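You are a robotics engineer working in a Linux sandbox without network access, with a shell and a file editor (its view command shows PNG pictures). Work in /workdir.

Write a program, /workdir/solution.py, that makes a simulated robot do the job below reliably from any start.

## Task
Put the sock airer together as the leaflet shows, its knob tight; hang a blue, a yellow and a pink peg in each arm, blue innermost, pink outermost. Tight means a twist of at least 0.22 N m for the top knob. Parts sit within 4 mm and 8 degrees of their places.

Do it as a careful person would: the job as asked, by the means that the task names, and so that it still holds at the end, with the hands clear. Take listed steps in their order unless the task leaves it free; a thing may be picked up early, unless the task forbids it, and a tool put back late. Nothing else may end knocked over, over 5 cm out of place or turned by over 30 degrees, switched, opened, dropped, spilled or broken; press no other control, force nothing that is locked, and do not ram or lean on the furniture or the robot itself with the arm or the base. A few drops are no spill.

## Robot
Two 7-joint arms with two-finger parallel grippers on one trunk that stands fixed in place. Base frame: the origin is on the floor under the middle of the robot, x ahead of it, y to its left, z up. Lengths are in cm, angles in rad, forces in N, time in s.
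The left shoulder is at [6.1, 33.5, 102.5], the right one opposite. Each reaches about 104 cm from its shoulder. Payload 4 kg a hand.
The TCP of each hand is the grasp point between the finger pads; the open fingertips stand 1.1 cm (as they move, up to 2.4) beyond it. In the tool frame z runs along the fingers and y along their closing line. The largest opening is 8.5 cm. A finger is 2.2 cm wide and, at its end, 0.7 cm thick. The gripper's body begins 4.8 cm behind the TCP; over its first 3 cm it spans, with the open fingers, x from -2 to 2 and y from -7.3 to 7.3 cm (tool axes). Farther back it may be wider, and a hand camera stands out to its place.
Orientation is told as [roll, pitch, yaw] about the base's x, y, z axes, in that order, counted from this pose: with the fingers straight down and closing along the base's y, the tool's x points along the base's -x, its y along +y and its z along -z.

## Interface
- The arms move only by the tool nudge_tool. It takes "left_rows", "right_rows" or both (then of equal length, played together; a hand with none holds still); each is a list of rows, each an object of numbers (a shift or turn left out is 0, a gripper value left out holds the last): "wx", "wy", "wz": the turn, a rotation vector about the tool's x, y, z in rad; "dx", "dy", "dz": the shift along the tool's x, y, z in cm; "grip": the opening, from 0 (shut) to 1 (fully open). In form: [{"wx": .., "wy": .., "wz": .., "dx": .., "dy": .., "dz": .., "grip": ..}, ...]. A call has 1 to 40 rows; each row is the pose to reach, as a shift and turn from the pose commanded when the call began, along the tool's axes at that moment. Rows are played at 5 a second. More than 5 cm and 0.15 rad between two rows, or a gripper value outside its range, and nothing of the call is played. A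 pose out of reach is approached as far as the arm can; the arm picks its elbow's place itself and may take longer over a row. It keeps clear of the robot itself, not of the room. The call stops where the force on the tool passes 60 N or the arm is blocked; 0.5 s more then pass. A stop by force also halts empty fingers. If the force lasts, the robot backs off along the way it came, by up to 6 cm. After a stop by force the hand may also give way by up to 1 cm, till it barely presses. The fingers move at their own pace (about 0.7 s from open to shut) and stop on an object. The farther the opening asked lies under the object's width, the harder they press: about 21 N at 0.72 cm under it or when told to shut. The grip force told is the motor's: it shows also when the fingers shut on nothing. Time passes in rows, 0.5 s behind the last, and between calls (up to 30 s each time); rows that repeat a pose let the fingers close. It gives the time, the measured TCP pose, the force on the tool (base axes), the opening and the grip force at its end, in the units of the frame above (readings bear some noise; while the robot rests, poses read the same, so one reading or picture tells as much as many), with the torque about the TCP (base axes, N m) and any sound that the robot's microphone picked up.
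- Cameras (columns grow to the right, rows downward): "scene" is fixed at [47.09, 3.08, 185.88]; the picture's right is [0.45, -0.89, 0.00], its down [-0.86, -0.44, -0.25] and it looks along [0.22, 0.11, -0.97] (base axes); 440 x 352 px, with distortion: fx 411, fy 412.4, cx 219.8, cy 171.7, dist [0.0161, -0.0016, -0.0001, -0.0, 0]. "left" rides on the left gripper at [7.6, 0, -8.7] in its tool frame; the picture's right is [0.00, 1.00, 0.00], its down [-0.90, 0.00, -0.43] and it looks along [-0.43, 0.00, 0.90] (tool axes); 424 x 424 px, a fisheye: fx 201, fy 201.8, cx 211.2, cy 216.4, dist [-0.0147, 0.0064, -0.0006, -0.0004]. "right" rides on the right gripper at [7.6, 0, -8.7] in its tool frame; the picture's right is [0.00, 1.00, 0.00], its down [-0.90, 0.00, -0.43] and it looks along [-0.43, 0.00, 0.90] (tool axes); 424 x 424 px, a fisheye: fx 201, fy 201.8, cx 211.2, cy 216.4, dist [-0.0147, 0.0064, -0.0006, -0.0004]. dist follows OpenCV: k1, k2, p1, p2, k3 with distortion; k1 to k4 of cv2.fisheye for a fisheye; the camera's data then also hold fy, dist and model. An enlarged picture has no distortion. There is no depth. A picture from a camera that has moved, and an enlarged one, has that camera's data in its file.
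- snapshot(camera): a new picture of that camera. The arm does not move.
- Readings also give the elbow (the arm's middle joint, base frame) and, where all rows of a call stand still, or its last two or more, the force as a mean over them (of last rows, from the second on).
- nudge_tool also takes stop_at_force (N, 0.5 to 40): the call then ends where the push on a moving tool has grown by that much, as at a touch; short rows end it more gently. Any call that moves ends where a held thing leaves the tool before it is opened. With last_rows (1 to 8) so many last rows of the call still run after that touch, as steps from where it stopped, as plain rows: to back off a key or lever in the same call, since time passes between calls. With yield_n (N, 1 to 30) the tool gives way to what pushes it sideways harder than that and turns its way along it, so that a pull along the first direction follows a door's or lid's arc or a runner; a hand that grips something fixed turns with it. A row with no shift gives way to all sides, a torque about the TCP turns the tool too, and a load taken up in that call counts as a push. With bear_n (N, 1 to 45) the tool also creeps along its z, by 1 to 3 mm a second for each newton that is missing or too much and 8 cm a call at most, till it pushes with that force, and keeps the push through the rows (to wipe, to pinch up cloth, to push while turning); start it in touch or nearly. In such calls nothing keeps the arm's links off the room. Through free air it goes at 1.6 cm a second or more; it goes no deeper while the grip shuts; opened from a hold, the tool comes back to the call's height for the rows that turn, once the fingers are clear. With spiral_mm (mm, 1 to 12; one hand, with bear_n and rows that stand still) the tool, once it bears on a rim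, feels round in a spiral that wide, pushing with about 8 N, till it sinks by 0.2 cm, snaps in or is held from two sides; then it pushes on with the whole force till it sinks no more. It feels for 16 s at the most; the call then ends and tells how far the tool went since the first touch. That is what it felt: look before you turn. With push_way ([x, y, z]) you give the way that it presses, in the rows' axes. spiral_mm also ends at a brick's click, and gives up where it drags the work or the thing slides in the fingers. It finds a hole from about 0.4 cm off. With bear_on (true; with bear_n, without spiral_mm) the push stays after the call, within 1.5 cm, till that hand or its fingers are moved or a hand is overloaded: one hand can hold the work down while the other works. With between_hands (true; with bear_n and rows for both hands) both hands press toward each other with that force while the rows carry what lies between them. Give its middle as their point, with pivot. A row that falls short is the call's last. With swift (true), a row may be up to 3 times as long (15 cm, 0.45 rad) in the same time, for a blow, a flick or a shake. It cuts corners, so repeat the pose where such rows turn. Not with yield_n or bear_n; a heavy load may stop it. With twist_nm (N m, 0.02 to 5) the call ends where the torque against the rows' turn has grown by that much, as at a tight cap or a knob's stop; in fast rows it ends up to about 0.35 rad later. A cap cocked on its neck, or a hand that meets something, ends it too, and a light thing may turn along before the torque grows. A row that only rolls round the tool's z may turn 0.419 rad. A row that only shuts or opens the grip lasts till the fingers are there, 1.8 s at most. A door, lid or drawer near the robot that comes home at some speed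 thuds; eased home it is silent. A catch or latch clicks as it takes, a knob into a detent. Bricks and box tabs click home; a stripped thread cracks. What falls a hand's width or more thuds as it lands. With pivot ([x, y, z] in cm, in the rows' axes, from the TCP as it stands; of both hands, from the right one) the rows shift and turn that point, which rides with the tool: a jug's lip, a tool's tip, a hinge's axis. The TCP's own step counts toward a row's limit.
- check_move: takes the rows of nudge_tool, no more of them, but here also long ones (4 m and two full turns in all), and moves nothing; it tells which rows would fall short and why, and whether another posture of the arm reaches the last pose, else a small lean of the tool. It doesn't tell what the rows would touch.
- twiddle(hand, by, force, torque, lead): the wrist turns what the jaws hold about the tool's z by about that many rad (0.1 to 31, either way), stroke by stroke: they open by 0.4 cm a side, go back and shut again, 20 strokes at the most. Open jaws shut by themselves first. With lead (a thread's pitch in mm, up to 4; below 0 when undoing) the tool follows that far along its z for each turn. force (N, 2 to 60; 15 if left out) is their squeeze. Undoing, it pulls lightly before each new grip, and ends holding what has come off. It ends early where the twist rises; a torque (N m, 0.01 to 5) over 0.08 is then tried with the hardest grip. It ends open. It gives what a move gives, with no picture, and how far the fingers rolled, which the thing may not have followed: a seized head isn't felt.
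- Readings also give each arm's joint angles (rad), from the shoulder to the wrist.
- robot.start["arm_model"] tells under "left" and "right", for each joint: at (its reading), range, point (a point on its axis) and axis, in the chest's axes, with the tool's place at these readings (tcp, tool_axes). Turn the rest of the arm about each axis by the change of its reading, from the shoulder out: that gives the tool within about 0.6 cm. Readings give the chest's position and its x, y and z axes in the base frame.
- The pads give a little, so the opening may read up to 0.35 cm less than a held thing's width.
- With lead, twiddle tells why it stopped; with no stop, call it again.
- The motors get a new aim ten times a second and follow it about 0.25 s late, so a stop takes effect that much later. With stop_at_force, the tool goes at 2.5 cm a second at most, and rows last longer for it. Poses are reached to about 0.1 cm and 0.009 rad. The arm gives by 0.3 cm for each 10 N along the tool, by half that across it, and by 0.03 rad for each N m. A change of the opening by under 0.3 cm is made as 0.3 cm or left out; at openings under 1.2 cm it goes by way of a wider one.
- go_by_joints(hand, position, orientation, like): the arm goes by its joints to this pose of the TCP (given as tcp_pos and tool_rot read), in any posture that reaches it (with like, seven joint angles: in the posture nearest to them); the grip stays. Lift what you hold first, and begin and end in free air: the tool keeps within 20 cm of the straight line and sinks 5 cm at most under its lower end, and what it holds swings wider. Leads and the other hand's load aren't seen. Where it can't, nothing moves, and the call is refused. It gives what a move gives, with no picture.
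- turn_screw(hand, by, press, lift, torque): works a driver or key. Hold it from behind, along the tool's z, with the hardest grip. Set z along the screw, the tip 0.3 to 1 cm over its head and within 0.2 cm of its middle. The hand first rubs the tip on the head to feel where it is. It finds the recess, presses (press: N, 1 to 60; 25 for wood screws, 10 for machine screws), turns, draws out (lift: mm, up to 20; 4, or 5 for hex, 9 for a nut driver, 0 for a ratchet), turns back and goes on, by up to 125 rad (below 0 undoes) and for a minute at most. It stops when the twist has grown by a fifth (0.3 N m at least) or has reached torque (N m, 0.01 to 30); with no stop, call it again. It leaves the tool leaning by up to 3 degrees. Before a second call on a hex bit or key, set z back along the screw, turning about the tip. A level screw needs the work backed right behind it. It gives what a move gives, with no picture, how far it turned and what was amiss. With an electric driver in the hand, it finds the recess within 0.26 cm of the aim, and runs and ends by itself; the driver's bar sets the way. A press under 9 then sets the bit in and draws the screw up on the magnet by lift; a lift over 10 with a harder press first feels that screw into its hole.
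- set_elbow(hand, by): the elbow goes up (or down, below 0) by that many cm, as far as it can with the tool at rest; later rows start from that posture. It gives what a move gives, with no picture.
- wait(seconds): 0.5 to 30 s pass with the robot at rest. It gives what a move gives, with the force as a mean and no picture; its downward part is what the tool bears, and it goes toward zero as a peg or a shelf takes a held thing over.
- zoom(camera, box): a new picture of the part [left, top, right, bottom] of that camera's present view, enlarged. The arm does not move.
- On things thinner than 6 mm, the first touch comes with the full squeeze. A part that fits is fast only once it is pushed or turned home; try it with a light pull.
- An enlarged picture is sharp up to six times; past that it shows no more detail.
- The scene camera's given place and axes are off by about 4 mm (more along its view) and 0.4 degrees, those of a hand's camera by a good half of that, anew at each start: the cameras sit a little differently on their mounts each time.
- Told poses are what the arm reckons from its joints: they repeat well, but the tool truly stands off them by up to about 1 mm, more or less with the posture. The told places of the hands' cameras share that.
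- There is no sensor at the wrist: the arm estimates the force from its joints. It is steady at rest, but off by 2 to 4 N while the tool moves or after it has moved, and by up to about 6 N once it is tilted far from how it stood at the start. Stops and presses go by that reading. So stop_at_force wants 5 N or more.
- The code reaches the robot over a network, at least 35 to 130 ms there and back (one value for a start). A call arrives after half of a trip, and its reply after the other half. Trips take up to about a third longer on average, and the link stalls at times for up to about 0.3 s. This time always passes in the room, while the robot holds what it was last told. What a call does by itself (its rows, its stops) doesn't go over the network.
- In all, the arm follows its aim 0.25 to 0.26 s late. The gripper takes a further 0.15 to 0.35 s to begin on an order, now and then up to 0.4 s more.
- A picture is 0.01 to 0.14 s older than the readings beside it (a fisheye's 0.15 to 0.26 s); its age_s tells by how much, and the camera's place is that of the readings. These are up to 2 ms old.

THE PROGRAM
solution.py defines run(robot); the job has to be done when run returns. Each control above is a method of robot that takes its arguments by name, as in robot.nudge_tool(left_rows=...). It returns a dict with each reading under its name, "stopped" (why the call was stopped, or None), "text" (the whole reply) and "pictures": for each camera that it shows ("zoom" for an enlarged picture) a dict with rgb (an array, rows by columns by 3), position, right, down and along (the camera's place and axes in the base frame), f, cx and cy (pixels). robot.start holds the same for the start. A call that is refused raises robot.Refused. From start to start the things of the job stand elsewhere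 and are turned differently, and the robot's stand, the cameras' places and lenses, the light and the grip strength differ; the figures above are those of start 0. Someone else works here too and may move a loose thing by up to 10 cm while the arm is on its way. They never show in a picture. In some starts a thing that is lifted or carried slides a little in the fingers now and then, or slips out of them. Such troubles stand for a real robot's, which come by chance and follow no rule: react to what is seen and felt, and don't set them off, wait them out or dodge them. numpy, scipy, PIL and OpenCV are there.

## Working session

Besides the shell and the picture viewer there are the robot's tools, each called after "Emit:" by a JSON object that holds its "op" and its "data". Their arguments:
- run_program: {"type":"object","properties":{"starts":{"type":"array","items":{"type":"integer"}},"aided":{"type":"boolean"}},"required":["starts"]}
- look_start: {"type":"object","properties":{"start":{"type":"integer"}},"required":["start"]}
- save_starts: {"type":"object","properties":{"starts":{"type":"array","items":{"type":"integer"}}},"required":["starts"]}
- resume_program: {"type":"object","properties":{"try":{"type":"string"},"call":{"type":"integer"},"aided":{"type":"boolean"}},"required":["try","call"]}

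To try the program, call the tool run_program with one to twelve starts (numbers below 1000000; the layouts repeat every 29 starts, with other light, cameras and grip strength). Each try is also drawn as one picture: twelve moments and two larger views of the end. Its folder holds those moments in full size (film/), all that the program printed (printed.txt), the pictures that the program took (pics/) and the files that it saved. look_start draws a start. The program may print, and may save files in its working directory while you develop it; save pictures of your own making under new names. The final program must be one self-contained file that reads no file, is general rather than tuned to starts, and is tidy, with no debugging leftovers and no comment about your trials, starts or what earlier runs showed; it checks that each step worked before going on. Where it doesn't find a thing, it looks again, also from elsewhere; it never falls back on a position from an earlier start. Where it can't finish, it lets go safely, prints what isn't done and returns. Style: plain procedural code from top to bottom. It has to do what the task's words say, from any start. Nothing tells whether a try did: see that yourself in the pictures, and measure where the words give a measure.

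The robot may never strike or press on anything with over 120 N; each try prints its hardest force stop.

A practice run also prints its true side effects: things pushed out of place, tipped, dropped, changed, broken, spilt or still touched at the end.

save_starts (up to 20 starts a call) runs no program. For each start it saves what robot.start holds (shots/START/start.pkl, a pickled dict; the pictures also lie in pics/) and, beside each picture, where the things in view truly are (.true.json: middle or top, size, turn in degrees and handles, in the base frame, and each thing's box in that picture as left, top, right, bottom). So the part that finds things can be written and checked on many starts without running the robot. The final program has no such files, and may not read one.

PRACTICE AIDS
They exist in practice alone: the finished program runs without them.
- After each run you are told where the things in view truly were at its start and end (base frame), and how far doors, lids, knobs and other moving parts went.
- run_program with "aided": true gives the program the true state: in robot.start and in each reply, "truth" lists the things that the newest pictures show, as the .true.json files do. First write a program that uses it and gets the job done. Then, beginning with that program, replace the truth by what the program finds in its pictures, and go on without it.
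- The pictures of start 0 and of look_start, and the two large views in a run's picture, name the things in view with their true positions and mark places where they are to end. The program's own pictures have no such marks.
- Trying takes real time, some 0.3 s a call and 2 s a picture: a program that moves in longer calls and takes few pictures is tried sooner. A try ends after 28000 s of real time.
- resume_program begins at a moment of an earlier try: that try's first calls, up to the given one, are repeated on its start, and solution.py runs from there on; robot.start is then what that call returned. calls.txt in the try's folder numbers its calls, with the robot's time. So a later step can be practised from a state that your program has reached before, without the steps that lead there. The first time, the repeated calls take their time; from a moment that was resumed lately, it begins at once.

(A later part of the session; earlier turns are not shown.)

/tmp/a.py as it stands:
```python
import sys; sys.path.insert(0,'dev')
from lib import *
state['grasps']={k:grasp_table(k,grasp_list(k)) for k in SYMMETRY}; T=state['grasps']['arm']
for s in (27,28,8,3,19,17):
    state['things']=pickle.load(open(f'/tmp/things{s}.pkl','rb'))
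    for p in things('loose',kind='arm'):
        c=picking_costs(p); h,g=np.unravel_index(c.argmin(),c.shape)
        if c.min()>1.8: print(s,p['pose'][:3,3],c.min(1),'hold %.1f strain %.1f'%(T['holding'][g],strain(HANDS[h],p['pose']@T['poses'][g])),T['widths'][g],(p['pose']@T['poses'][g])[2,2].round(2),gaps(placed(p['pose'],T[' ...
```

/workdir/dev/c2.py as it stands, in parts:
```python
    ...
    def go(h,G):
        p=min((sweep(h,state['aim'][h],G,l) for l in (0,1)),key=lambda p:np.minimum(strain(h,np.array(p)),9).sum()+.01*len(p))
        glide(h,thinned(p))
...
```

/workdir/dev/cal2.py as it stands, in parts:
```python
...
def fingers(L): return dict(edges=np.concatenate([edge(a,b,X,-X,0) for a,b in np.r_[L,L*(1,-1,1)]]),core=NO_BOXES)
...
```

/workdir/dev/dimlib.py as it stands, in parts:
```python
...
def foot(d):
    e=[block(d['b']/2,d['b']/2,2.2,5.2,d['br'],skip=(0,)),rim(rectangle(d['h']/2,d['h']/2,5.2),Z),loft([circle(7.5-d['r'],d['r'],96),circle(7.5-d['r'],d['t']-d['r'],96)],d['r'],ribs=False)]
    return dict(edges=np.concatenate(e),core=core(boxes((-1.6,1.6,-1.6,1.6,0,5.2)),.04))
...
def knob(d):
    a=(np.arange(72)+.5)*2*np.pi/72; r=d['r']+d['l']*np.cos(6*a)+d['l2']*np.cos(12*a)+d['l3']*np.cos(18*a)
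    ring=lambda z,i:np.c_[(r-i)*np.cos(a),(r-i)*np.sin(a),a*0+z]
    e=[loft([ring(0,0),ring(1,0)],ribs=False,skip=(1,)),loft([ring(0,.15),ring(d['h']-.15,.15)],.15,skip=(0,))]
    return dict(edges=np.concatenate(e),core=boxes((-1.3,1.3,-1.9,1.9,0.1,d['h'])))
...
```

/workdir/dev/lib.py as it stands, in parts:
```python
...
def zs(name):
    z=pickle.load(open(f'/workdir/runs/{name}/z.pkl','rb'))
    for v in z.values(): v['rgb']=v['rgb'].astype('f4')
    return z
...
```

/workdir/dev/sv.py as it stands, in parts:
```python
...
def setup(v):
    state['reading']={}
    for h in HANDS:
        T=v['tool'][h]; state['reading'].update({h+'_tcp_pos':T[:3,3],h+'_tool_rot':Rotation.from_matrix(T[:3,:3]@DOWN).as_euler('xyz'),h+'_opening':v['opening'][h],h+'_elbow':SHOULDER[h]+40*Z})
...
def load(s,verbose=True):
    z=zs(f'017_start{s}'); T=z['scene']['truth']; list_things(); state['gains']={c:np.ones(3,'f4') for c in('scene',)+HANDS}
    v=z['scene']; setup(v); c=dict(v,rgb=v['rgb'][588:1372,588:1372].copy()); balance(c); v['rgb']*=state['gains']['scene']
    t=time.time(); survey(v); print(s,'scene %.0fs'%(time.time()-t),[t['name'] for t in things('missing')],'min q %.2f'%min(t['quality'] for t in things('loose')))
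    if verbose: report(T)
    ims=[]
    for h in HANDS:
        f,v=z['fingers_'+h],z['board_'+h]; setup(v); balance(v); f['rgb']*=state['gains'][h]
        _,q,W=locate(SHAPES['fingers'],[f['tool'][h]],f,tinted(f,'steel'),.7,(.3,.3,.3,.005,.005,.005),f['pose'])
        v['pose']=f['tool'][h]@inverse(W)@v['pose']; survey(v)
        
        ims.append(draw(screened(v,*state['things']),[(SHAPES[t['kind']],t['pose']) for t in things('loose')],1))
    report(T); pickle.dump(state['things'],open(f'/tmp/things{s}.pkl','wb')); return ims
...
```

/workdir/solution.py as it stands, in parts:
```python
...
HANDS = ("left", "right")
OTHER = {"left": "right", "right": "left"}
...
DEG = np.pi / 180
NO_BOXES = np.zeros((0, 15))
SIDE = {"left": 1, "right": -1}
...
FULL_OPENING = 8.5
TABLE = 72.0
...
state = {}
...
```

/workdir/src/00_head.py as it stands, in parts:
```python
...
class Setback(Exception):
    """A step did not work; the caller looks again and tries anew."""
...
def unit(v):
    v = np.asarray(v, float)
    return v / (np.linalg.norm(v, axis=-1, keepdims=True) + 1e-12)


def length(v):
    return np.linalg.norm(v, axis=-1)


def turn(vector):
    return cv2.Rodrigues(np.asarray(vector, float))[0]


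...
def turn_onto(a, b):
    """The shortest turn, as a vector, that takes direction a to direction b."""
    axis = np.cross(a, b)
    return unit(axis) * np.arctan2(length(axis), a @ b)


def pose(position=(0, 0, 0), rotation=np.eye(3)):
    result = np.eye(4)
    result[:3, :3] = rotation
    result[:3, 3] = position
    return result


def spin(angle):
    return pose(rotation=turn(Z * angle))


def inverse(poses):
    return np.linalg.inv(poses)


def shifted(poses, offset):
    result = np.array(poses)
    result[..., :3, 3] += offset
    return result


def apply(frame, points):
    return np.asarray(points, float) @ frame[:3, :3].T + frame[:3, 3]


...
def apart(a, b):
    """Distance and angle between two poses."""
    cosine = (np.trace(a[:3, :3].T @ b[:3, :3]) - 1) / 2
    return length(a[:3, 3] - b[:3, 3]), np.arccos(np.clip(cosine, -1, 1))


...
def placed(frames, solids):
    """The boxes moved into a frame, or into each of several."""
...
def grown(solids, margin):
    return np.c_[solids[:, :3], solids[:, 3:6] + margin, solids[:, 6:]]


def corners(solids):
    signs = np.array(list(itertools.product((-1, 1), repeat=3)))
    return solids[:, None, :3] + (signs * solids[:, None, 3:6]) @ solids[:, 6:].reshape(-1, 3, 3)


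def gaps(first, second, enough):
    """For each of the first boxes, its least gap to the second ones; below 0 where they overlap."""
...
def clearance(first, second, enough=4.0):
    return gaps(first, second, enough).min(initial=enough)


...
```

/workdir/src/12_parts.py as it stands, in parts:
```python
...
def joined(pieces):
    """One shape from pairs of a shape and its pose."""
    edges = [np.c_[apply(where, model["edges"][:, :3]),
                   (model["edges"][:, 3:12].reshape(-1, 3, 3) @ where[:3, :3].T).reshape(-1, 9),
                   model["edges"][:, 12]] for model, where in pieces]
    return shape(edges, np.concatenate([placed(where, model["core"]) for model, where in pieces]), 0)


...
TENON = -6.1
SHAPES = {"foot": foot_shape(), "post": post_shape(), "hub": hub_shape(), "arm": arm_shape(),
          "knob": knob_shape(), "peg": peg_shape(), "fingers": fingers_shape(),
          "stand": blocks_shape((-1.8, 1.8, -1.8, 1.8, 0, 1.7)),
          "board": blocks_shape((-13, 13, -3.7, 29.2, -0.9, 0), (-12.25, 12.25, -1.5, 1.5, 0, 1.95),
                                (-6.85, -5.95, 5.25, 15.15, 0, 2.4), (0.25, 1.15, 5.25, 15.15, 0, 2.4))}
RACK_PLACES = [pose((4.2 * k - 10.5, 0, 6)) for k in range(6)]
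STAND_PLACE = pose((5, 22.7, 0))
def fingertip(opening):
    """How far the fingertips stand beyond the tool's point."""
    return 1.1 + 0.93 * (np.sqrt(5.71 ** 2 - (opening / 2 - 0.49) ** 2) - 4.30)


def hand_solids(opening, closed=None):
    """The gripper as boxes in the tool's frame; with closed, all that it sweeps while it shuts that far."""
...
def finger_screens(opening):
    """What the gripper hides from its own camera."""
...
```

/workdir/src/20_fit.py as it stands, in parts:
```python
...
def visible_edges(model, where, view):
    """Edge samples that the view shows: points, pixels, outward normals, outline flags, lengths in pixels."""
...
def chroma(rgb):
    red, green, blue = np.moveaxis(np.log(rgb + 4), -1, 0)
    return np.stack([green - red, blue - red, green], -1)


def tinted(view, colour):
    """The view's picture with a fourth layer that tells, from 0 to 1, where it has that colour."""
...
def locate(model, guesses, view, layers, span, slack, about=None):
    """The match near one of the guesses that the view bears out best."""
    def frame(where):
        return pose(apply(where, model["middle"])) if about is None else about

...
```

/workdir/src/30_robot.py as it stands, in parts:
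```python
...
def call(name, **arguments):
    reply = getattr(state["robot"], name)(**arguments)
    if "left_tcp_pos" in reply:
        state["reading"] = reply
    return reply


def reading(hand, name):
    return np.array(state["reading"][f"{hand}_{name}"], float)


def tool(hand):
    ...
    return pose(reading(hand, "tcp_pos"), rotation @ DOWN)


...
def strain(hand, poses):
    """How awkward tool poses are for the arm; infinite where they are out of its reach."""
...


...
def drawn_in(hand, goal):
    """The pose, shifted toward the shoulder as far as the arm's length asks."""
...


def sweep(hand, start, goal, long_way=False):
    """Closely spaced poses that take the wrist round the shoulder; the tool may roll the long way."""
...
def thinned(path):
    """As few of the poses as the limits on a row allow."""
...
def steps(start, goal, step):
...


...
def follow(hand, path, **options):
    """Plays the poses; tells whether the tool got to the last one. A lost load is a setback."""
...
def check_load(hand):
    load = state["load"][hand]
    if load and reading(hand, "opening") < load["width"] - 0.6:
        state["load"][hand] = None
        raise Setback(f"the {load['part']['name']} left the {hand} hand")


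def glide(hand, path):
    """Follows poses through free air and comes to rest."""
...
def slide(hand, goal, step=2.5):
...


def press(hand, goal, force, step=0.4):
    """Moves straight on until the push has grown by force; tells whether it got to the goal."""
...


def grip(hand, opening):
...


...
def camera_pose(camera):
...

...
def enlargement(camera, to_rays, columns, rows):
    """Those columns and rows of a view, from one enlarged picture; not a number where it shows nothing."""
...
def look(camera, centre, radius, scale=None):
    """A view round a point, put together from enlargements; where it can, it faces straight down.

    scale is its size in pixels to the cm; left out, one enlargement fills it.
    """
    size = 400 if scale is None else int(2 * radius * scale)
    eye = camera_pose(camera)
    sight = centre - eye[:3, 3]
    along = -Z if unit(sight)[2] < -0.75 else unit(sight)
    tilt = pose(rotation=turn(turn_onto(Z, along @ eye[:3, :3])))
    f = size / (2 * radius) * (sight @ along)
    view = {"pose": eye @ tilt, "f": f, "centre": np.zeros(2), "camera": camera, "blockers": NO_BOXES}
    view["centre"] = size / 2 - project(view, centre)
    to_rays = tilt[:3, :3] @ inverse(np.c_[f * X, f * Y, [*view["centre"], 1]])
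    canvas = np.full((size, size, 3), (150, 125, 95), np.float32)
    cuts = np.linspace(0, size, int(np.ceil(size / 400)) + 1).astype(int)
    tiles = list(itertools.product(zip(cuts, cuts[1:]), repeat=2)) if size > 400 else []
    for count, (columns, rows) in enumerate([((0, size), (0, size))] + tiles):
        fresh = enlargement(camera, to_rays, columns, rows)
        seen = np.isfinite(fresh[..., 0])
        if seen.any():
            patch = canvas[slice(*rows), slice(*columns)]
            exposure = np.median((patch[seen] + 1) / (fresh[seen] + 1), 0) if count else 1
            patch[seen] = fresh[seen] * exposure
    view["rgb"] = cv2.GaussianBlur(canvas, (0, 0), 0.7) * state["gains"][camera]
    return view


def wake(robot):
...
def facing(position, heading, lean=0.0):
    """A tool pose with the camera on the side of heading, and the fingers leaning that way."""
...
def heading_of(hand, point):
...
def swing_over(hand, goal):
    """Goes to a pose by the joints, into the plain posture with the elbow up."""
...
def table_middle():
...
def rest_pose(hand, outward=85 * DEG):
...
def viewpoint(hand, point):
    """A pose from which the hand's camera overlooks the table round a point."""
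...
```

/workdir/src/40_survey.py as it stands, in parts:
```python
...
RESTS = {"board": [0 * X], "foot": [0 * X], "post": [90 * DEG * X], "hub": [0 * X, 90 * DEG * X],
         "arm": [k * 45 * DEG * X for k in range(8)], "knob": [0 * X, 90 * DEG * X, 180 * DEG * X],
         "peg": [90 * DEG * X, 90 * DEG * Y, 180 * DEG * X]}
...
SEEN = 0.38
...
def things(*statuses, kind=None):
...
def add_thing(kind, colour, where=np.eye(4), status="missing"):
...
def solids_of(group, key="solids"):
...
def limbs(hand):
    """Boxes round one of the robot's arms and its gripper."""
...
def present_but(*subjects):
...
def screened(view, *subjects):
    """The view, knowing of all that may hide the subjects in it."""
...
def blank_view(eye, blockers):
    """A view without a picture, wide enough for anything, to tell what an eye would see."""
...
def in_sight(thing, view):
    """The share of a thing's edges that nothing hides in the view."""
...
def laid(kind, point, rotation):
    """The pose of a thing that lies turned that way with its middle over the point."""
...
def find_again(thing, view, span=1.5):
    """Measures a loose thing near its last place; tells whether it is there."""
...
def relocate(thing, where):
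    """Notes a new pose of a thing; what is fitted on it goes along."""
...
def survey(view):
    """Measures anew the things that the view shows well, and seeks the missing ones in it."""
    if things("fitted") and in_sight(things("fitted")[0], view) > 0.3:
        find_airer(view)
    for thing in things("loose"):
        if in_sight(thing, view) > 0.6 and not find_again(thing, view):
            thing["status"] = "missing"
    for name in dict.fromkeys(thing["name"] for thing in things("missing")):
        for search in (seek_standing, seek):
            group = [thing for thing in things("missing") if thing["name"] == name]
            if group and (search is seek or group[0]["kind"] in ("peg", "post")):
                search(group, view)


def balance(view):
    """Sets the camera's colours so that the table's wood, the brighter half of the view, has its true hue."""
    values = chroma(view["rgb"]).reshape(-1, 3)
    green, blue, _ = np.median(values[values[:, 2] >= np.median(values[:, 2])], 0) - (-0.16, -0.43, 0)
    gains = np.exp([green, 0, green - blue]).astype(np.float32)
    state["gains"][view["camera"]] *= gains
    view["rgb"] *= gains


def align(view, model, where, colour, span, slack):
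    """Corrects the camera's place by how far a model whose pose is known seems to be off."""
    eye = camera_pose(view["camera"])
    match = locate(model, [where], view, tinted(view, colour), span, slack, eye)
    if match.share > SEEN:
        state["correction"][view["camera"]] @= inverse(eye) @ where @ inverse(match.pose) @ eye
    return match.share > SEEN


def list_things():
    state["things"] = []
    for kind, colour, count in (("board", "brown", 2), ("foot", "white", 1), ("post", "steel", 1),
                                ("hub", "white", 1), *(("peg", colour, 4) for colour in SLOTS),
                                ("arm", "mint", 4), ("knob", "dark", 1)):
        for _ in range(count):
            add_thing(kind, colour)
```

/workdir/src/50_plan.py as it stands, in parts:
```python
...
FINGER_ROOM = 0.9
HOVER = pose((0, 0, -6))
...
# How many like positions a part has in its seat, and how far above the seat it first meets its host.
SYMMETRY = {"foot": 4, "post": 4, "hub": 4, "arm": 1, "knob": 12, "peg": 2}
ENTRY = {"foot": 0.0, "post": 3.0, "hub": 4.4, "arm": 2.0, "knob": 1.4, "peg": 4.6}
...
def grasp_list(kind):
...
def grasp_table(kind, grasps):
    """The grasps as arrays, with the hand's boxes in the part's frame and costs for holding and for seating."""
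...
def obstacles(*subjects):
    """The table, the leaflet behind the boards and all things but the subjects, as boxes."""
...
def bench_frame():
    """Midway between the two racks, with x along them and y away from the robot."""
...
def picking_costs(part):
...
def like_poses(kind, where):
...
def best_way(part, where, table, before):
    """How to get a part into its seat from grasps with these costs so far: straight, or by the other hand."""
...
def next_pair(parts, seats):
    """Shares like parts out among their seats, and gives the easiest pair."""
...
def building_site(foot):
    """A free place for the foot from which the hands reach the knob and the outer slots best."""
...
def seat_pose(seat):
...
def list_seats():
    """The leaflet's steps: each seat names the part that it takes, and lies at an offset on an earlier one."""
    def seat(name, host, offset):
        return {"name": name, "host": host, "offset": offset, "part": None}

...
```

```bash
cd /workdir && cat > /tmp/b.py <<'E'
import sys; sys.path.insert(0,'dev')
from sv import *
for s in (11,19,13):
    state['things']=pickle.load(open(f'/tmp/things{s}.pkl','rb')); z=zs(f'017_start{s}')
    for h in HANDS:
        v=z['board_'+h]; setup(v)
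        print(s,h,' '.join('%s %.2f'%(t['name'][:3],in_sight(t,v)) for t in state['things']))
E
python /tmp/b.py; OMP_NUM_THREADS=1 python /tmp/a.py
```

```text
11 left boa 0.83 boa 0.00 foo 0.00 pos 1.00 hub 0.00 blu 0.00 blu 0.00 blu 0.69 blu 0.74 yel 0.00 yel 0.00 yel 0.69 yel 0.69 pin 0.00 pin 0.00 pin 0.68 pin 0.47 arm 0.42 arm 0.00 arm 0.93 arm 0.00 kno 0.00
11 right boa 0.00 boa 0.74 foo 0.39 pos 0.00 hub 0.73 blu 0.68 blu 0.69 blu 0.00 blu 0.00 yel 0.69 yel 0.34 yel 0.00 yel 0.00 pin 0.69 pin 0.72 pin 0.00 pin 0.00 arm 0.00 arm 1.00 arm 0.00 arm 1.00 kno 1.00
19 left boa 0.00 boa 0.74 foo 0.11 pos 1.00 hub 0.00 blu 0.69 blu 0.58 blu 0.00 blu 0.00 yel 0.69 yel 0.69 yel 0.00 yel 0.00 pin 0.68 pin 0.00 pin 0.00 pin 0.00 arm 0.00 arm 0.00 arm 1.00 arm 1.00 kno 0.00
19 right boa 0.90 boa 0.00 foo 0.00 pos 0.00 hub 1.00 blu 0.00 blu 0.00 blu 0.72 blu 0.70 yel 0.00 yel 0.00 yel 0.54 yel 0.21 pin 0.00 pin 0.00 pin 0.70 pin 0.72 arm 1.00 arm 1.00 arm 0.00 arm 0.00 kno 1.00
13 left boa 0.00 boa 0.78 foo 0.00 pos 1.00 hub 0.00 blu 0.65 blu 0.72 blu 0.00 blu 0.00 yel 0.69 yel 0.69 yel 0.00 yel 0.00 pin 0.68 pin 0.46 pin 0.00 pin 0.00 arm 0.00 arm 0.00 arm 0.66 arm 0.98 kno 0.00
13 right boa 0.83 boa 0.00 foo 0.59 pos 0.00 hub 0.99 blu 0.00 blu 0.00 blu 0.68 blu 0.69 yel 0.00 yel 0.00 yel 0.66 yel 0.31 pin 0.00 pin 0.00 pin 0.69 pin 0.72 arm 1.00 arm 1.00 arm 0.00 arm 0.00 kno 1.00
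27 [ 85.679 -13.436  73.928] [  inf 8.253] hold 6.8 strain 0.4 2.2 -0.75 [0.3 0.3 0.8 0.3 0.5 0.5 1.1 2.  2.  2.  2.  1.2 2.  2. ]
28 [ 67.992 -22.567  74.415] [9.344 5.603] hold 0.9 strain 0.1 2.2 -1.0 [-0.   0.2  0.7  2.   0.2  0.5 -0.1  0.4  2.   2.   2.   2.   2.   2. ]
28 [ 91.522 -24.381  74.152] [  inf 2.145] hold 0.2 strain 0.9 2.2 -0.43 [0.9 0.7 1.3 2.  1.5 1.4 1.9 1.6 2.  2.  2.  1.3 2.  2. ]
28 [78.992 31.68  73.94 ] [2.362   inf] hold 2.1 strain 0.1 2.2 -0.96 [2.  2.  2.  1.9 1.  1.2 1.5 2.  0.9 2.  2.  2.  2.  2. ]
8 [ 63.433 -20.97   74.023] [  inf 4.808] hold 1.9 strain 0.7 0.8 -0.96 [0.2 0.5 0.7 1.2 0.2 0.3 0.2 0.1 2.  2.  2.  2.  2.  2. ]
3 [70.115 -6.656 73.908] [2.888 2.981] hold 2.2 strain 0.1 2.2 -0.84 [0.5 0.6 1.  2.  0.5 0.6 0.3 0.8 1.8 2.  2.  2.  2.  2. ]
```

```bash
cd /workdir && cat dev/x6.py; sed -n 80,140p dev/x_base.py; grep -h "twiddle" runs/01[0-3]*/printed.txt | cut -c1-420 | head -8; cat dev/mont.py; ls runs | tr '\n' ' '
```

```text
def run(robot):
    begin(robot)
    L,R='left','right'
    np.set_printoptions(precision=3,suppress=True,linewidth=170)
    mv(L,tool([60.08,10,95.6],-180),hold=3,tag='centre')
    mv(L,tool([60.08,10,95.6],-90),hold=3,tag='back')
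    mv(L,tool([60.08,10,92],-90),step=.2,stop_at_force=6,tag='on'); zoom(R,[60,10,92],4,'k7')
    for k in range(4):
        r=note(robot.nudge_tool(left_rows=[{'wz':.15*(i+1)} for i in range(6)],bear_n=8)); rep(L,'roll'); zoom(R,[60,10,92],4,'k8_%d'%k)
    settle(L)
    mv(L,up(cmd(L),.8),step=.1,stop_at_force=6,tag='pull'); zoom(R,[60,10,92],4,'pull')
        if r['stopped']: break
    C=tcp(h)
    if r['stopped'] or 'bear_n' in kw: resync(h)
    if tag or r['stopped'] or np.linalg.norm(C[:3,3]-B[:3,3])>.2:
        print('err',(C[:3,3]-B[:3,3]).round(2),logr(C[:3,:3]@B[:3,:3].T).round(3),'real %.1f'%(time.time()-t),end=' '); rep(h,tag)
    return r
def settle(h):
    note(S['robot'].wait(seconds=1.)); print('cmd off',(cmd(h)[:3,3]-tcp(h)[:3,3]).round(2)); resync(h)
def truth(name,cam='scene'):
    r=S['robot'].snapshot(camera=cam); T=[t for t in r['truth'] if name in t['name']]
    print('TRUE',[(t['name'],t['centre'],t['yaw'],t['tilt']) for t in T]); return T
def tp(t): return pose(t['centre'],rv([0,0,np.radians(t['yaw'])]))
def up(T,z): return shift(T,[0,0,z])
def down_way(h): return [float(x) for x in cmd(h)[:3,:3].T@[0,0,-1]]
twiddle 91 t 356.6 p [60.09, 10.07, 93.77] [-0.01, 0.004, -0.458] F [0.6, 1.1, -0.2] M [-0.08, 0.15, 0.04] op 6.08 0.1 q [0.058, 0.876, -0.798, 1.079, 0.581, 1.4, 2.848] None [('fingers rolled', 14.137), ('strokes', 6)]
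twiddle 89 t 418.9 p [60.2, 10.06, 93.58] [-0.005, 0.002, -0.466] F [0.4, 1.3, 0.6] M [-0.14, 0.13, 0.12] op 6.08 0.1 q [0.07, 0.871, -0.768, 1.079, 0.565, 1.389, 2.868] None [('fingers rolled', 12.566), ('strokes', 5)]
twiddle 80 t 473.7 p [60.12, 10.09, 93.44] [0.003, -0.002, 2.152] F [-0.5, 0.8, -0.3] M [0.01, -0.06, 0.0] op 6.08 0.0 q [0.312, 0.761, -0.176, 1.1, 0.124, 1.293, 0.513] the twist at the wrist rose to the torque asked for [('fingers rolled', 7.522), ('strokes', 5)]
import sys
from PIL import Image, ImageDraw
def mont(files,out,cols=4,scale=1.0,label=True):
    ims=[Image.open(f).convert('RGB') if isinstance(f,str) else Image.fromarray(f) for f in files]
    ims=[i.resize((int(i.width*scale),int(i.height*scale)),Image.LANCZOS) for i in ims]
    w=max(i.width for i in ims);h=max(i.height for i in ims)
    rows=(len(ims)+cols-1)//cols
    W=Image.new('RGB',(w*min(cols,len(ims)),h*rows))
    for k,i in enumerate(ims):
        if label and isinstance(files[k],str): ImageDraw.Draw(i).text((2,2),files[k].split('/')[-1],fill=(255,0,0))
        W.paste(i,(w*(k%cols),h*(k//cols)))
    W.save(out)
if __name__=='__main__':
    mont(sys.argv[3:],'/workdir/pics/a.png',int(sys.argv[1]),float(sys.argv[2]))
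003_start0 004_start0 005_start0 006_start1 007_start1 008_start1 009_start1 010_start1 011_start1 012_start1 013_start1 014_start1 015_start1 016_start0 016_start19 016_start3 016_start8 017_start11 017_start13 017_start15 017_start16 017_start17 017_start19 017_start23 017_start27 017_start28 017_start3 017_start6 017_start8 
```

```bash
cd /workdir && cat > src/60_move.py <<'E'
# ---------------------------------------------------------------- moving about

HEIGHTS = (0, 82, 88, 94, 100, 106, 112)


def body_of(hand):
    """A gripper and its load as boxes in the tool's frame."""
    load = state["load"][hand]
    carried = placed(load["hold"], SHAPES[load["part"]["kind"]]["solids"]) if load else NO_BOXES
    return np.r_[hand_solids(reading(hand, "opening")), carried]


def cheapest_path(hand, paths):
    """Of several paths, that which is short, easy on the arm and clear of everything, and its cost."""
    other = OTHER[hand]
    body, solids = body_of(hand), np.r_[obstacles(), limbs(other)[:2], placed(tool(other), body_of(other))]

    def cost(path):
        room = gaps(placed(path, body), solids, 2.5).reshape(len(path), -1).min(1)
        awkward = np.minimum(strain(hand, np.array(path)), 100)
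        return np.sum(0.02 + 0.1 * (2.5 - room) ** 3 + 10 * (room < 0) + 0.02 * awkward)

    return min(((path, cost(path)) for path in paths), key=lambda pair: pair[1])


def way_out(hand, start, back, height):
    """A path that backs off along the tool and then rises to a height."""
    corner = drawn_in(hand, start @ pose(-back * Z))
    top = drawn_in(hand, shifted(corner, Z * max(height - corner[2, 3], 0)))
    return [start] + steps(start, corner, 1) + steps(corner, top, 1)


def route(hand, goal, heights):
    """The three legs, up, across and down, of the best way to a pose."""
    best, least = None, np.inf
    for height in heights:
        (up, first), (down, last) = (cheapest_path(hand, [way_out(hand, end, back, height) for back in (0, 7, 14)])
                                     for end in (state["aim"][hand], goal))
        if first + last < least:
            across, middle = cheapest_path(hand, [sweep(hand, up[-1], down[-1], way) for way in (False, True)])
            if first + middle + last < least:
                best, least = (up, across, down[::-1]), first + middle + last
    return best


def travel(hand, goal):
    """Takes the tool to a pose; where the arm can't follow the way there, it goes by its joints, high up."""
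    up, across, down = route(hand, goal, HEIGHTS)
    rows = sum((thinned(leg) + leg[-1:] for leg in (up, across, down) if len(leg) > 3 or leg is across), [])
    if not (np.isfinite(strain(hand, np.array(across))).all() and follow(hand, rows)):
        up, _, down = route(hand, goal, HEIGHTS[-1:])
        follow(hand, thinned(up))
        swing_over(hand, down[0])
        follow(hand, thinned(down))
    if apart(goal, tool(hand))[0] > 1.5:
        raise Setback(f"the {hand} hand did not get where it was sent")
    slide(hand, goal)


def settle(hand, goal):
    """Goes a short way to a pose, and corrects the aim until the readings agree with it."""
    slide(hand, goal, 1.2)
    for _ in range(2):
        distance, angle = apart(goal, tool(hand))
        if distance > 0.03 or angle > 0.004:
            follow(hand, [state["aim"][hand] @ inverse(tool(hand)) @ goal] * 3)


def withdraw(hand, distance):
    """Takes an open hand slowly away from what lies between its fingers."""
    start = state["aim"][hand]
    ends = [drawn_in(hand, shifted(start, distance * unit(share * Z - (1 - share) * start[:3, 2])))
            for share in (0, 0.5, 1)]
    glide(hand, cheapest_path(hand, [steps(start, end, 1.1) for end in ends])[0])


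def park(hand, outward=85 * DEG):
    if apart(rest_pose(hand, outward), tool(hand))[0] > 2:
        travel(hand, rest_pose(hand, outward))


# ---------------------------------------------------------------- looking closely

IN_FINGERS = (0.15, 0.03, 0.15, 0.012, 0.08, 0.012)
BUILT = (0.5, 0.5, 0.06, 0.015, 0.015, 0.08)
IN_SEAT = (0.03, 0.03, 1.0, 0.02, 0.02, 0.06)


def close_up(hand, solids):
    """A view by the hand's camera that just holds the solids."""
    eye = camera_pose(hand)[:3, 3]
    rays = unit(corners(grown(solids, 1.0)).reshape(-1, 3) - eye)
    outermost = rays[(rays @ rays.mean(0)).argmin()]
    centre = unit(outermost + rays[(rays @ outermost).argmin()])
    return look(hand, eye + centre, np.tan(min(0.9 * np.arccos((rays @ centre).min()), 0.75)))


def overlook(hand, point):
    """Surveys the table round a point with a hand's camera."""
    park(OTHER[hand])
    travel(hand, viewpoint(hand, point - 9 * turn(Z * heading_of(hand, point)) @ X))
    survey(look(hand, point, 25, 16))


def align_by_fingers(hand, point):
    """Finds how the hand's camera sits on its mount, from the open fingers in front of the table."""
    park(OTHER[hand])
    grip(hand, FULL_OPENING)
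    travel(hand, viewpoint(hand, point))
    balance(look(hand, point, 25, 8), 1.0)
    view = look(hand, apply(tool(hand), -Z), 6.3, 31.7)
    return align(view, SHAPES["fingers"], tool(hand), 0.7, (0.3, 0.3, 0.3, 0.005, 0.005, 0.005))


def measure_loose(hand, part):
    if not find_again(part, close_up(hand, solids_of([part]))):
        raise Setback(f"the {part['name']} is not where it was")


def measure_load(hand, part):
    """Finds with a hand's camera how a part sits in the fingers that hold it."""
    holder = holder_of(part)
    load, model = state["load"][holder], SHAPES[part["kind"]]
    pads = tool(holder) @ pose((fingertip(load["width"]) - 0.7) * Z)
    for margin, span, swings in ((0, 0.7, [0]), (3, 2.0, np.linspace(-1.5, 1.5, 31))):
        view = screened(close_up(hand, grown(solids_of([part]), margin)), part)
        guesses = [pads @ pose(rotation=turn(Y * swing)) @ inverse(pads) @ part["pose"] for swing in swings]
        slack = np.multiply(IN_FINGERS, (1 + margin, 1, 1 + margin, 1, 1, 1))
        match = locate(model, guesses, view, tinted(view, part["colour"]), span, slack, pads)
        if match.share > SEEN:
            part["pose"], load["hold"] = match.pose, inverse(tool(holder)) @ match.pose
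            return


def host_shape(seat):
    """The shape that tells where a seat is, and the things that it is made of."""
    host = seat["host"]["part"]
    return (SHAPES["hub on post"], [host, host["host"]]) if host["kind"] == "hub" else (SHAPES[host["kind"]], [host])


def measure_host(hand, seat):
    """Measures the part that has the seat."""
    model, pieces = host_shape(seat)
    host = pieces[0]
    yaw = np.arctan2(host["pose"][1, 0], host["pose"][0, 0])
    guess = pose([*host["pose"][:2, 3], seat["host"]["height"]], turn(Z * yaw))
    view = screened(close_up(hand, solids_of([host])), *pieces)
    match = locate(model, [guess], view, tinted(view, host["colour"]), 1.0, BUILT, guess)
    if match.share < SEEN:
        raise Setback(f"the {host['name']} is not where it was")
    relocate(host, match.pose)


def height_in_seat(hand, part, seat):
    """How far a part that has been let go stands above its place."""
    measure_host(hand, seat)
    kind, home = part["kind"], seat_pose(seat)
    view = screened(close_up(hand, solids_of([part])), part)
    yaws = np.arange(0, 60, 15) * DEG if kind == "knob" else [0]
    guesses = [home @ pose(rise * Z) @ spin(yaw) for rise in np.arange(0, ENTRY[kind], 0.5) for yaw in yaws]
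    match = locate(SHAPES[kind], guesses, view, tinted(view, part["colour"]), 0.2, IN_SEAT, home)
    if match.share < SEEN:
        seat["part"] = None
        part.update(status="missing", host=None)
        raise Setback(f"the {part['name']} is not in its place")
    rise = max(apply(inverse(home), match.pose[:3, 3])[2], 0)
    part["pose"] = home @ pose(rise * Z)
    return rise


E
cat > src/70_act.py <<'E'
# ---------------------------------------------------------------- taking and passing parts

def holder_of(part):
    return next(hand for hand, load in state["load"].items() if load and load["part"] is part)


def squared(kind, hold, width):
    """How a part lies in the tool's frame once the pads have pressed it flat and to the middle."""
    closing = hold[1, :3]
    face = unit(closing * (1, 1, 0)) if kind == "knob" else np.sign(closing) * (np.abs(closing) == np.abs(closing).max())
    pads = pose((fingertip(width) - 0.7) * Z)
    hold = pads @ pose(rotation=turn(turn_onto(hold[:3, :3] @ face, Y))) @ inverse(pads) @ hold
    return shifted(hold, -hold[1, 3] * Y)


def let_go(hand, room=FINGER_ROOM, distance=4.0):
    state["load"][hand] = None
    grip(hand, reading(hand, "opening") + room)
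    state["aim"][hand] = tool(hand)
    withdraw(hand, distance)


def close_on(hand, part, grasp, measure):
    """From just before a grasp, goes in, makes sure that the part is still there, and shuts the fingers."""
    table = state["grasps"][part["kind"]]
    way, width = table["poses"][grasp], table["widths"][grasp]
    try:
        settle(hand, part["pose"] @ way @ pose(-3.5 * Z))
        press(hand, state["aim"][hand] @ pose(3.5 * Z), 8)
        measure(hand, part)
        distance, angle = apart(part["pose"] @ way, tool(hand))
        if distance > 0.6 or angle > 0.25:
            raise Setback(f"the {hand} hand did not get round the {part['name']}")
        grip(hand, 0)
        if abs(reading(hand, "opening") - width + 0.1) > 0.45:
            grip(hand, max(width, reading(hand, "opening")) + FINGER_ROOM)
            raise Setback(f"the {hand} hand did not get hold of the {part['name']}")
    except Setback:
        part["shunned"] += 2.0 * (np.abs(table["poses"] - way).max((1, 2)) < 0.7)
        withdraw(hand, 6)
        raise
    hold = squared(part["kind"], inverse(tool(hand)) @ part["pose"], width)
    state["load"][hand] = {"part": part, "width": width, "hold": hold}
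    part["status"] = "held"


def take(part, where):
    """Picks up a loose part by a grasp from which it can be brought to that pose."""
    kind, table = part["kind"], state["grasps"][part["kind"]]
    for _ in range(3):
        planned, way = part["pose"], best_way(part, where, table, picking_costs(part))
        if not np.isfinite(way["cost"]):
            raise Setback(f"no hand can take the {part['name']}")
        hand, grasp = way["hand"], way["grasp"]
        park(OTHER[hand])
        travel(hand, drawn_in(hand, planned @ table["poses"][grasp] @ HOVER))
        grip(hand, table["openings"][grasp])
        measure_loose(hand, part)
        distance, angle = apart(planned, part["pose"])
        if distance < 0.4 and angle < 0.1:
            break
    close_on(hand, part, grasp, measure_loose)
    lift = 0.6 if kind == "foot" else 2.8 if part["standing"] else 2.0
    slide(hand, drawn_in(hand, shifted(state["aim"][hand], lift * Z)), 0.4)
    measure_load(hand, part)


def present_grasp(part):
    """The grasp by which a part is held, as a table of one."""
    load = state["load"][holder_of(part)]
    return grasp_table(part["kind"], [(inverse(load["hold"]), load["width"], load["width"] + FINGER_ROOM, 0.0)])


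def hand_over(part, way):
    giver = holder_of(part)
    taker, table = OTHER[giver], state["grasps"][part["kind"]]
    travel(giver, way["meeting"] @ inverse(state["load"][giver]["hold"]))
    measure_load(giver, part)
    grip(taker, table["openings"][way["taken"]])
    travel(taker, part["pose"] @ table["poses"][way["taken"]] @ HOVER)
    measure_load(taker, part)
    close_on(taker, part, way["taken"], measure_load)
    let_go(giver, distance=7.0)
    park(giver)
    measure_load(taker, part)


def set_on_ground(part, where):
    """Lowers a held part from just above a pose until it rests, and lets go."""
    hand = holder_of(part)
    press(hand, shifted(where @ inverse(state["load"][hand]["hold"]), -0.5 * Z), 12 if part["kind"] == "foot" else 6, 0.12)
    part.update(pose=where, status="loose", standing=False)
    let_go(hand, distance=5.0)


def put_down(part):
    """Lays a held part on a free spot of a board."""
    hand, kind, solids = holder_of(part), part["kind"], obstacles(part)
    spots = [apply(board["pose"], (x, y, 0)) for board in things("loose", kind="board")
             for x in range(-9, 10, 3) for y in range(5, 27, 3)]
    turns = [laid(kind, 0 * Z, turn(Z * yaw * DEG) @ turn(rest)) for rest in RESTS[kind] for yaw in range(0, 360, 20)]
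    places = np.array([shifted(turned, spot * (1, 1, 0)) for spot in spots for turned in turns])
    poses = places @ inverse(state["load"][hand]["hold"])
    costs = strain(hand, poses) + 4 * (1 + poses[:, 2, 2])
    likely = np.argsort(costs)[:1500]
    room = gaps(placed(shifted(poses[likely], Z), body_of(hand)), solids, 1.0).reshape(len(likely), -1).min(1)
    best = likely[np.argmin(costs[likely] - 10 * np.minimum(room, 0.9))]
    park(OTHER[hand])
    travel(hand, shifted(poses[best], 2.5 * Z))
    set_on_ground(part, places[best])


# ---------------------------------------------------------------- fitting parts

# The push that takes each kind of part home, and the height above home under which it has found its way in.
PUSH = {"post": 10, "hub": 22, "arm": 9, "knob": 6, "peg": 17}
FOUND = {"post": 1.2, "hub": 1.3, "arm": 1.0, "knob": 1.08, "peg": 3.0}
HOME = 0.35
TIGHT = 0.3


def place_foot(seat, foot):
    """Stands the foot where both hands reach the airer well."""
    site = building_site(foot)
    site = min((site @ spin(k * np.pi / 2) for k in range(4)), key=lambda one: apart(one, foot["pose"])[1])
    distance, angle = apart(site, foot["pose"])
    if distance > 1 or angle > 0.1:
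        take(foot, site)
        hand = holder_of(foot)
        slide(hand, site @ inverse(foot["pose"]) @ shifted(state["aim"][hand], Z * (foot["pose"][2, 3] - TABLE)), 1.0)
        set_on_ground(foot, site)
        measure_loose(hand, foot)
    foot["status"], seat["part"] = "fitted", foot


def vantage(hand, part, seat, over):
    """Of some tool poses near this one, that from which the camera sees most round the seat's mouth."""
    model, pieces = host_shape(seat)
    mouth = seat_pose(seat) @ (TENON * (part["kind"] == "arm"), 0, ENTRY[part["kind"]] * (part["kind"] == "hub"), 1)
    others, solids = solids_of(present_but(part, *pieces), "core"), obstacles()

    def merit(offset):
        where = shifted(over, offset)
        screens = placed(where, np.r_[finger_screens(reading(hand, "opening")), body_of(hand)[14:]])
        view = blank_view(where @ state["mount"][hand], np.r_[others, screens])
        points = apply(pieces[0]["pose"], visible_edges(model, pieces[0]["pose"], view)[0])
        shown = np.log(np.exp(-(length(points - mouth[:3]) / 5) ** 2).sum() + 1)
        room = clearance(placed(where, body_of(hand)), solids, 1.0)
        return shown - 0.08 * length(offset) - 0.1 * strain(hand, where) + 2 * room

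    offsets = [rise * Z + radius * turn(Z * k * np.pi / 4) @ X
               for rise in (0, 2.5) for radius in (0, 2.5, 4.5) for k in range(8 if radius else 1)]
    return shifted(over, max(offsets, key=merit))


def push_in(part, seat, position):
    """Brings a held part over its seat and pushes it in; where it lands on the rim, it tries a little aside."""
    hand, kind = holder_of(part), part["kind"]

    def tool_at(rise):
        return shifted(like_poses(kind, seat_pose(seat))[position], rise * Z) @ inverse(state["load"][hand]["hold"])

    for attempt in range(8):
        if attempt % 3 == 0:
            travel(hand, vantage(hand, part, seat, tool_at(ENTRY[kind] + 1.3)))
            measure_host(hand, seat)
        measure_load(hand, part)
        aside = 0.11 * np.sqrt(attempt) * turn(2.4 * attempt * Z) @ X
        settle(hand, shifted(tool_at(ENTRY[kind] + 0.5), aside))
        over = state["aim"][hand]
        depth = ENTRY[kind] + 0.9 + 0.03 * PUSH[kind]
        press(hand, shifted(over, -depth * Z), PUSH[kind], max(depth / 38, 0.1))
        if part["pose"][2, 3] - seat_pose(seat)[2, 3] < FOUND[kind]:
            return
        slide(hand, shifted(over, 0.4 * Z), 0.4)
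    raise Setback(f"the {part['name']} did not go in")


def fit_held(part, seat):
    """Gets a held part into its seat, passing it from hand to hand if need be."""
    for _ in range(4):
        hand = holder_of(part)
        so_far = np.array([[0 if one == hand else np.inf] for one in HANDS])
        way = best_way(part, seat_pose(seat), present_grasp(part), so_far)
        if not np.isfinite(way["cost"]):
            break
        if way["meeting"] is None:
            push_in(part, seat, way["position"])
            part.update(status="fitted", host=seat["host"]["part"])
            seat["part"] = part
            let_go(hand)
            return hand
        hand_over(part, way)
    put_down(part)
    raise Setback(f"the {part['name']} has to be taken anew")


def on_knob(hand, knob):
    """The upright tool pose that holds the knob's flanks, with the wrist wound back."""
    point = knob["pose"][:3, 3] + Z * (0.4 + fingertip(4.05))
    return facing(point, heading_of(hand, point)) @ spin(-1.8)


def roll(hand, angle, count, **options):
    """Rolls the tool; tells whether the twist rose to that of a tight knob."""
    rows = [{"wz": angle * (k + 1) / count} for k in range(count)]
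    stopped = call("nudge_tool", **{f"{hand}_rows": rows}, twist_nm=TIGHT, **options)["stopped"]
    return "torque" in (stopped or "")


def tighten(knob, seat):
    """Screws the knob down until a slow turn meets the twist wanted."""
    hand = min(HANDS, key=lambda one: strain(one, shifted(on_knob(one, knob), 2 * Z)))
    park(OTHER[hand])
    for _ in range(8):
        grip(hand, 6.0)
        travel(hand, drawn_in(hand, shifted(on_knob(hand, knob), 3.5 * Z)))
        rise = height_in_seat(hand, knob, seat)
        settle(hand, shifted(on_knob(hand, knob), 2 * Z))
        settle(hand, on_knob(hand, knob))
        grip(hand, 0)
        if rise > 0.55:
            roll(hand, 3.6, 24, bear_n=8)
        resisted = "twist" in (call("twiddle", hand=hand, by=31, lead=1.25, torque=TIGHT)["stopped"] or "")
        if resisted:
            grip(hand, 0)
        tight = resisted and roll(hand, 0.6, 30)
        let_go(hand)
        if tight and height_in_seat(hand, knob, seat) < HOME:
            return
    raise Setback("the knob is not tight")


def do_step(seats):
    """Fills one of several like seats, and checks it."""
    name = seats[0]["name"]
    loose = [thing for thing in things("loose") if thing["name"] == name]
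    seat = next((seat for seat in seats if seat["part"]), None)
    if not seat:
        if not things("held"):
            if not loose:
                raise Setback(f"no {name} is to be seen")
            if name == "foot":
                place_foot(seats[0], loose[0])
                return seats[0]
            part, part["seat"] = next_pair(loose, seats)
            take(part, seat_pose(part["seat"]))
        part = things("held")[0]
        seat = part["seat"]
        seat["hand"] = fit_held(part, seat)
    if name == "knob":
        tighten(seat["part"], seat)
    elif height_in_seat(seat["hand"], seat["part"], seat) > HOME:
        print("HIGH", name)
    seat["part"]["pose"] = seat_pose(seat)
    return seat


# ---------------------------------------------------------------- the job

def look_around(name, attempt):
    """Takes the hands out of the way and surveys the table; a missing part is also sought from nearby."""
    for hand in HANDS:
        if state["load"][hand]:
            travel(hand, viewpoint(hand, apply(bench_frame(), (-28 * SIDE[hand], 10, 0))))
        else:
            park(hand, (85 - 25 * (attempt % 2 == 0)) * DEG)
    survey(look("scene", table_middle(), 70, 14))
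    for hand, x, y in itertools.product(HANDS, (28, 8), (8, 26)):
        if not things("held") and any(thing["name"] == name for thing in things("missing")):
            overlook(hand, apply(bench_frame(), (-x * SIDE[hand], y, 0)))


def get_ready():
    """Finds all things and makes the three cameras agree."""
    for hand in HANDS:
        swing_over(hand, rest_pose(hand))
    scene = look("scene", table_middle(), 70, 14)
    balance(scene, 0.4)
    survey(scene)
    if things("missing", kind="board"):
        raise Setback("the boards with the parts are not to be seen")
    boards = sorted(things("loose", kind="board"), key=lambda board: (inverse(bench_frame()) @ board["pose"])[0, 3])
    for hand, board in zip(HANDS, boards):
        if not any(align_by_fingers(hand, apply(board["pose"], spot)) for spot in ((0, 14, 0), (0, 24, 0), (12, 20, 0))):
            raise Setback(f"the {hand} camera does not show its fingers")
        overlook(hand, apply(board["pose"], (0, 12, 0)))
    model = joined([(SHAPES["board"], board["pose"]) for board in boards])
    align(scene, model, np.eye(4), 2.0, (0.6, 0.6, 1.0, 0.01, 0.01, 0.01))
    for post in things("loose", kind="post"):
        if post["standing"]:
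            add_thing("stand", "brown", post["pose"], "fixed")


def complete(seats):
    """Fills a group of like seats, looking again after each setback; gives those that stay undone."""
    setbacks = 0
    while seats and setbacks < 8:
        try:
            if setbacks:
                look_around(seats[0]["name"], setbacks)
            done = do_step(seats)
            seats, setbacks = [seat for seat in seats if seat is not done], 0
        except (Setback, state["robot"].Refused) as trouble:
            print(f"Trying again: {trouble}.")
            setbacks += 1
    return seats


def run(robot):
    wake(robot)
    list_things()
    state["grasps"] = {kind: grasp_table(kind, grasp_list(kind)) for kind in SYMMETRY}
    state["seats"] = list_seats()
    get_ready()
    undone = []
    for name, group in itertools.groupby(state["seats"], key=lambda seat: seat["name"]):
        blocked = any("peg" not in seat["name"] for seat in undone)
        undone += list(group) if blocked else complete(list(group))
    for part in things("held"):
        put_down(part)
    for hand in HANDS:
        park(hand)
    print("Not done: " + ", ".join(seat["name"] for seat in undone) if undone else "The sock airer is complete.")
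E
python - <<'E'
import re
def sub(f,a,b):
    s=open(f).read(); assert a in s,(f,a); open(f,'w').write(s.replace(a,b))
sub('src/12_parts.py','RACK_PLACES =','SHAPES["hub on post"] = joined([(SHAPES["hub"], np.eye(4)), (SHAPES["post"], pose(-14.6 * Z))])\nRACK_PLACES =')
sub('src/30_robot.py','''    load = state["load"][hand]
    if load and reading(hand, "opening") < load["width"] - 0.6:
        state["load"][hand] = None
''','''    """Keeps track of a held part."""
    load = state["load"][hand]
    if load:
        load["part"]["pose"] = tool(hand) @ load["hold"]
    if load and reading(hand, "opening") < load["width"] - 0.6:
        state["load"][hand] = None
        load["part"].update(status="missing", pose=np.eye(4))
''')
sub('src/30_robot.py','''    """A view round a point, put together from enlargements; where it can, it faces straight down.

    scale is its size in pixels to the cm; left out, one enlargement fills it.
''','''    """A view round a point, from one enlargement.

    With a scale, in pixels to the cm, it is put together from several, and faces straight down where it can.
''')
sub('src/30_robot.py','along = -Z if unit(sight)[2]','along = -Z if scale and unit(sight)[2]')
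sub('src/40_survey.py','''def balance(view):
    """Sets the camera's colours so that the table's wood, the brighter half of the view, has its true hue."""
    values = chroma(view["rgb"]).reshape(-1, 3)
''','''def balance(view, share):
    """Sets the camera's colours so that the table's wood, the brighter half of the view's middle, has its true hue."""
    middle = slice(*(int(len(view["rgb"]) * (1 + side * share) / 2) for side in (-1, 1)))
    values = chroma(view["rgb"][middle, middle]).reshape(-1, 3)
''')
sub('src/40_survey.py','def align(view, model, where, colour, span, slack):','def align(view, model, where, span, slack):')
sub('src/40_survey.py','tinted(view, colour), span, slack, eye)','tinted(view, "any"), span, slack, eye)')
sub('src/40_survey.py','("post", "steel", 1)','("post", "any", 1)')
sub('src/20_fit.py','"steel"','"any"')
sub('src/40_survey.py','''        if in_sight(thing, view) > 0.6 and not find_again(thing, view):
''','''        shown = in_sight(thing, view)
        if shown > 0.4 and not find_again(thing, view) and shown > 0.6:
''')
sub('src/50_plan.py','"foot": 4, "post"','"foot": 1, "post"')
sub('src/50_plan.py','''        return {"name": name, "host": host, "offset": offset, "part": None}''','''        height = host["height"] + offset[2, 3] if host else TABLE
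        return {"name": name, "host": host, "offset": offset, "height": height, "part": None}''')
sub('dev/sv.py',"'steel'","'any'")
sub('dev/sv.py',"balance(c)","balance(c,1)")
sub('dev/sv.py',"balance(v)","balance(v,1)")
E
python -c "
import pickle
z=pickle.load(open('runs/017_start3/z.pkl','rb'))
for t in z['scene']['truth'][:8]: print(t)"; cat runs/017_start3/printed.txt | head; ls runs/017_start3
```

```text
{'name': 'airer foot', 'centre': [57.3, -42.4, 74.6], 'size': [15.0, 15.0, 5.2], 'yaw': 45.0, 'tilt': 0, 'foot_top_z': [72.0, 77.2]}
{'name': 'square post', 'centre': [83.1, -32.7, 81.8], 'size': [1.6, 1.6, 17.9], 'yaw': -133.0, 'tilt': 0, 'foot_top_z': [72.9, 90.8]}
{'name': 'square hub', 'centre': [44.7, -68.8, 74.0], 'size': [5.6, 5.6, 2.2], 'yaw': -125.0, 'tilt': 0, 'foot_top_z': [72.9, 75.1]}
{'name': 'slotted arm', 'centre': [70.4, -6.6, 73.0], 'size': [13.6, 2.2, 2.8], 'yaw': -145.0, 'tilt': 13, 'foot_top_z': [70.1, 75.9]}
{'name': 'slotted arm', 'centre': [78.2, -25.5, 74.0], 'size': [13.6, 2.2, 2.8], 'yaw': -145.0, 'tilt': 90, 'foot_top_z': [72.9, 75.1]}
{'name': 'slotted arm', 'centre': [24.3, -69.8, 72.9], 'size': [13.6, 2.2, 2.8], 'yaw': 49.0, 'tilt': 5, 'foot_top_z': [70.9, 74.9]}
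{'name': 'slotted arm', 'centre': [35.6, -64.3, 74.7], 'size': [13.6, 2.2, 2.8], 'yaw': -135.0, 'tilt': 0, 'foot_top_z': [73.3, 76.1]}
{'name': 'pink airer peg', 'centre': [77.0, -5.9, 75.9], 'size': [2.0, 1.4, 6.0], 'yaw': -133.0, 'tilt': 0, 'foot_top_z': [72.9, 78.9]}
calls.txt
film
film.png
pics
printed.txt
solution.py
z.pkl
```

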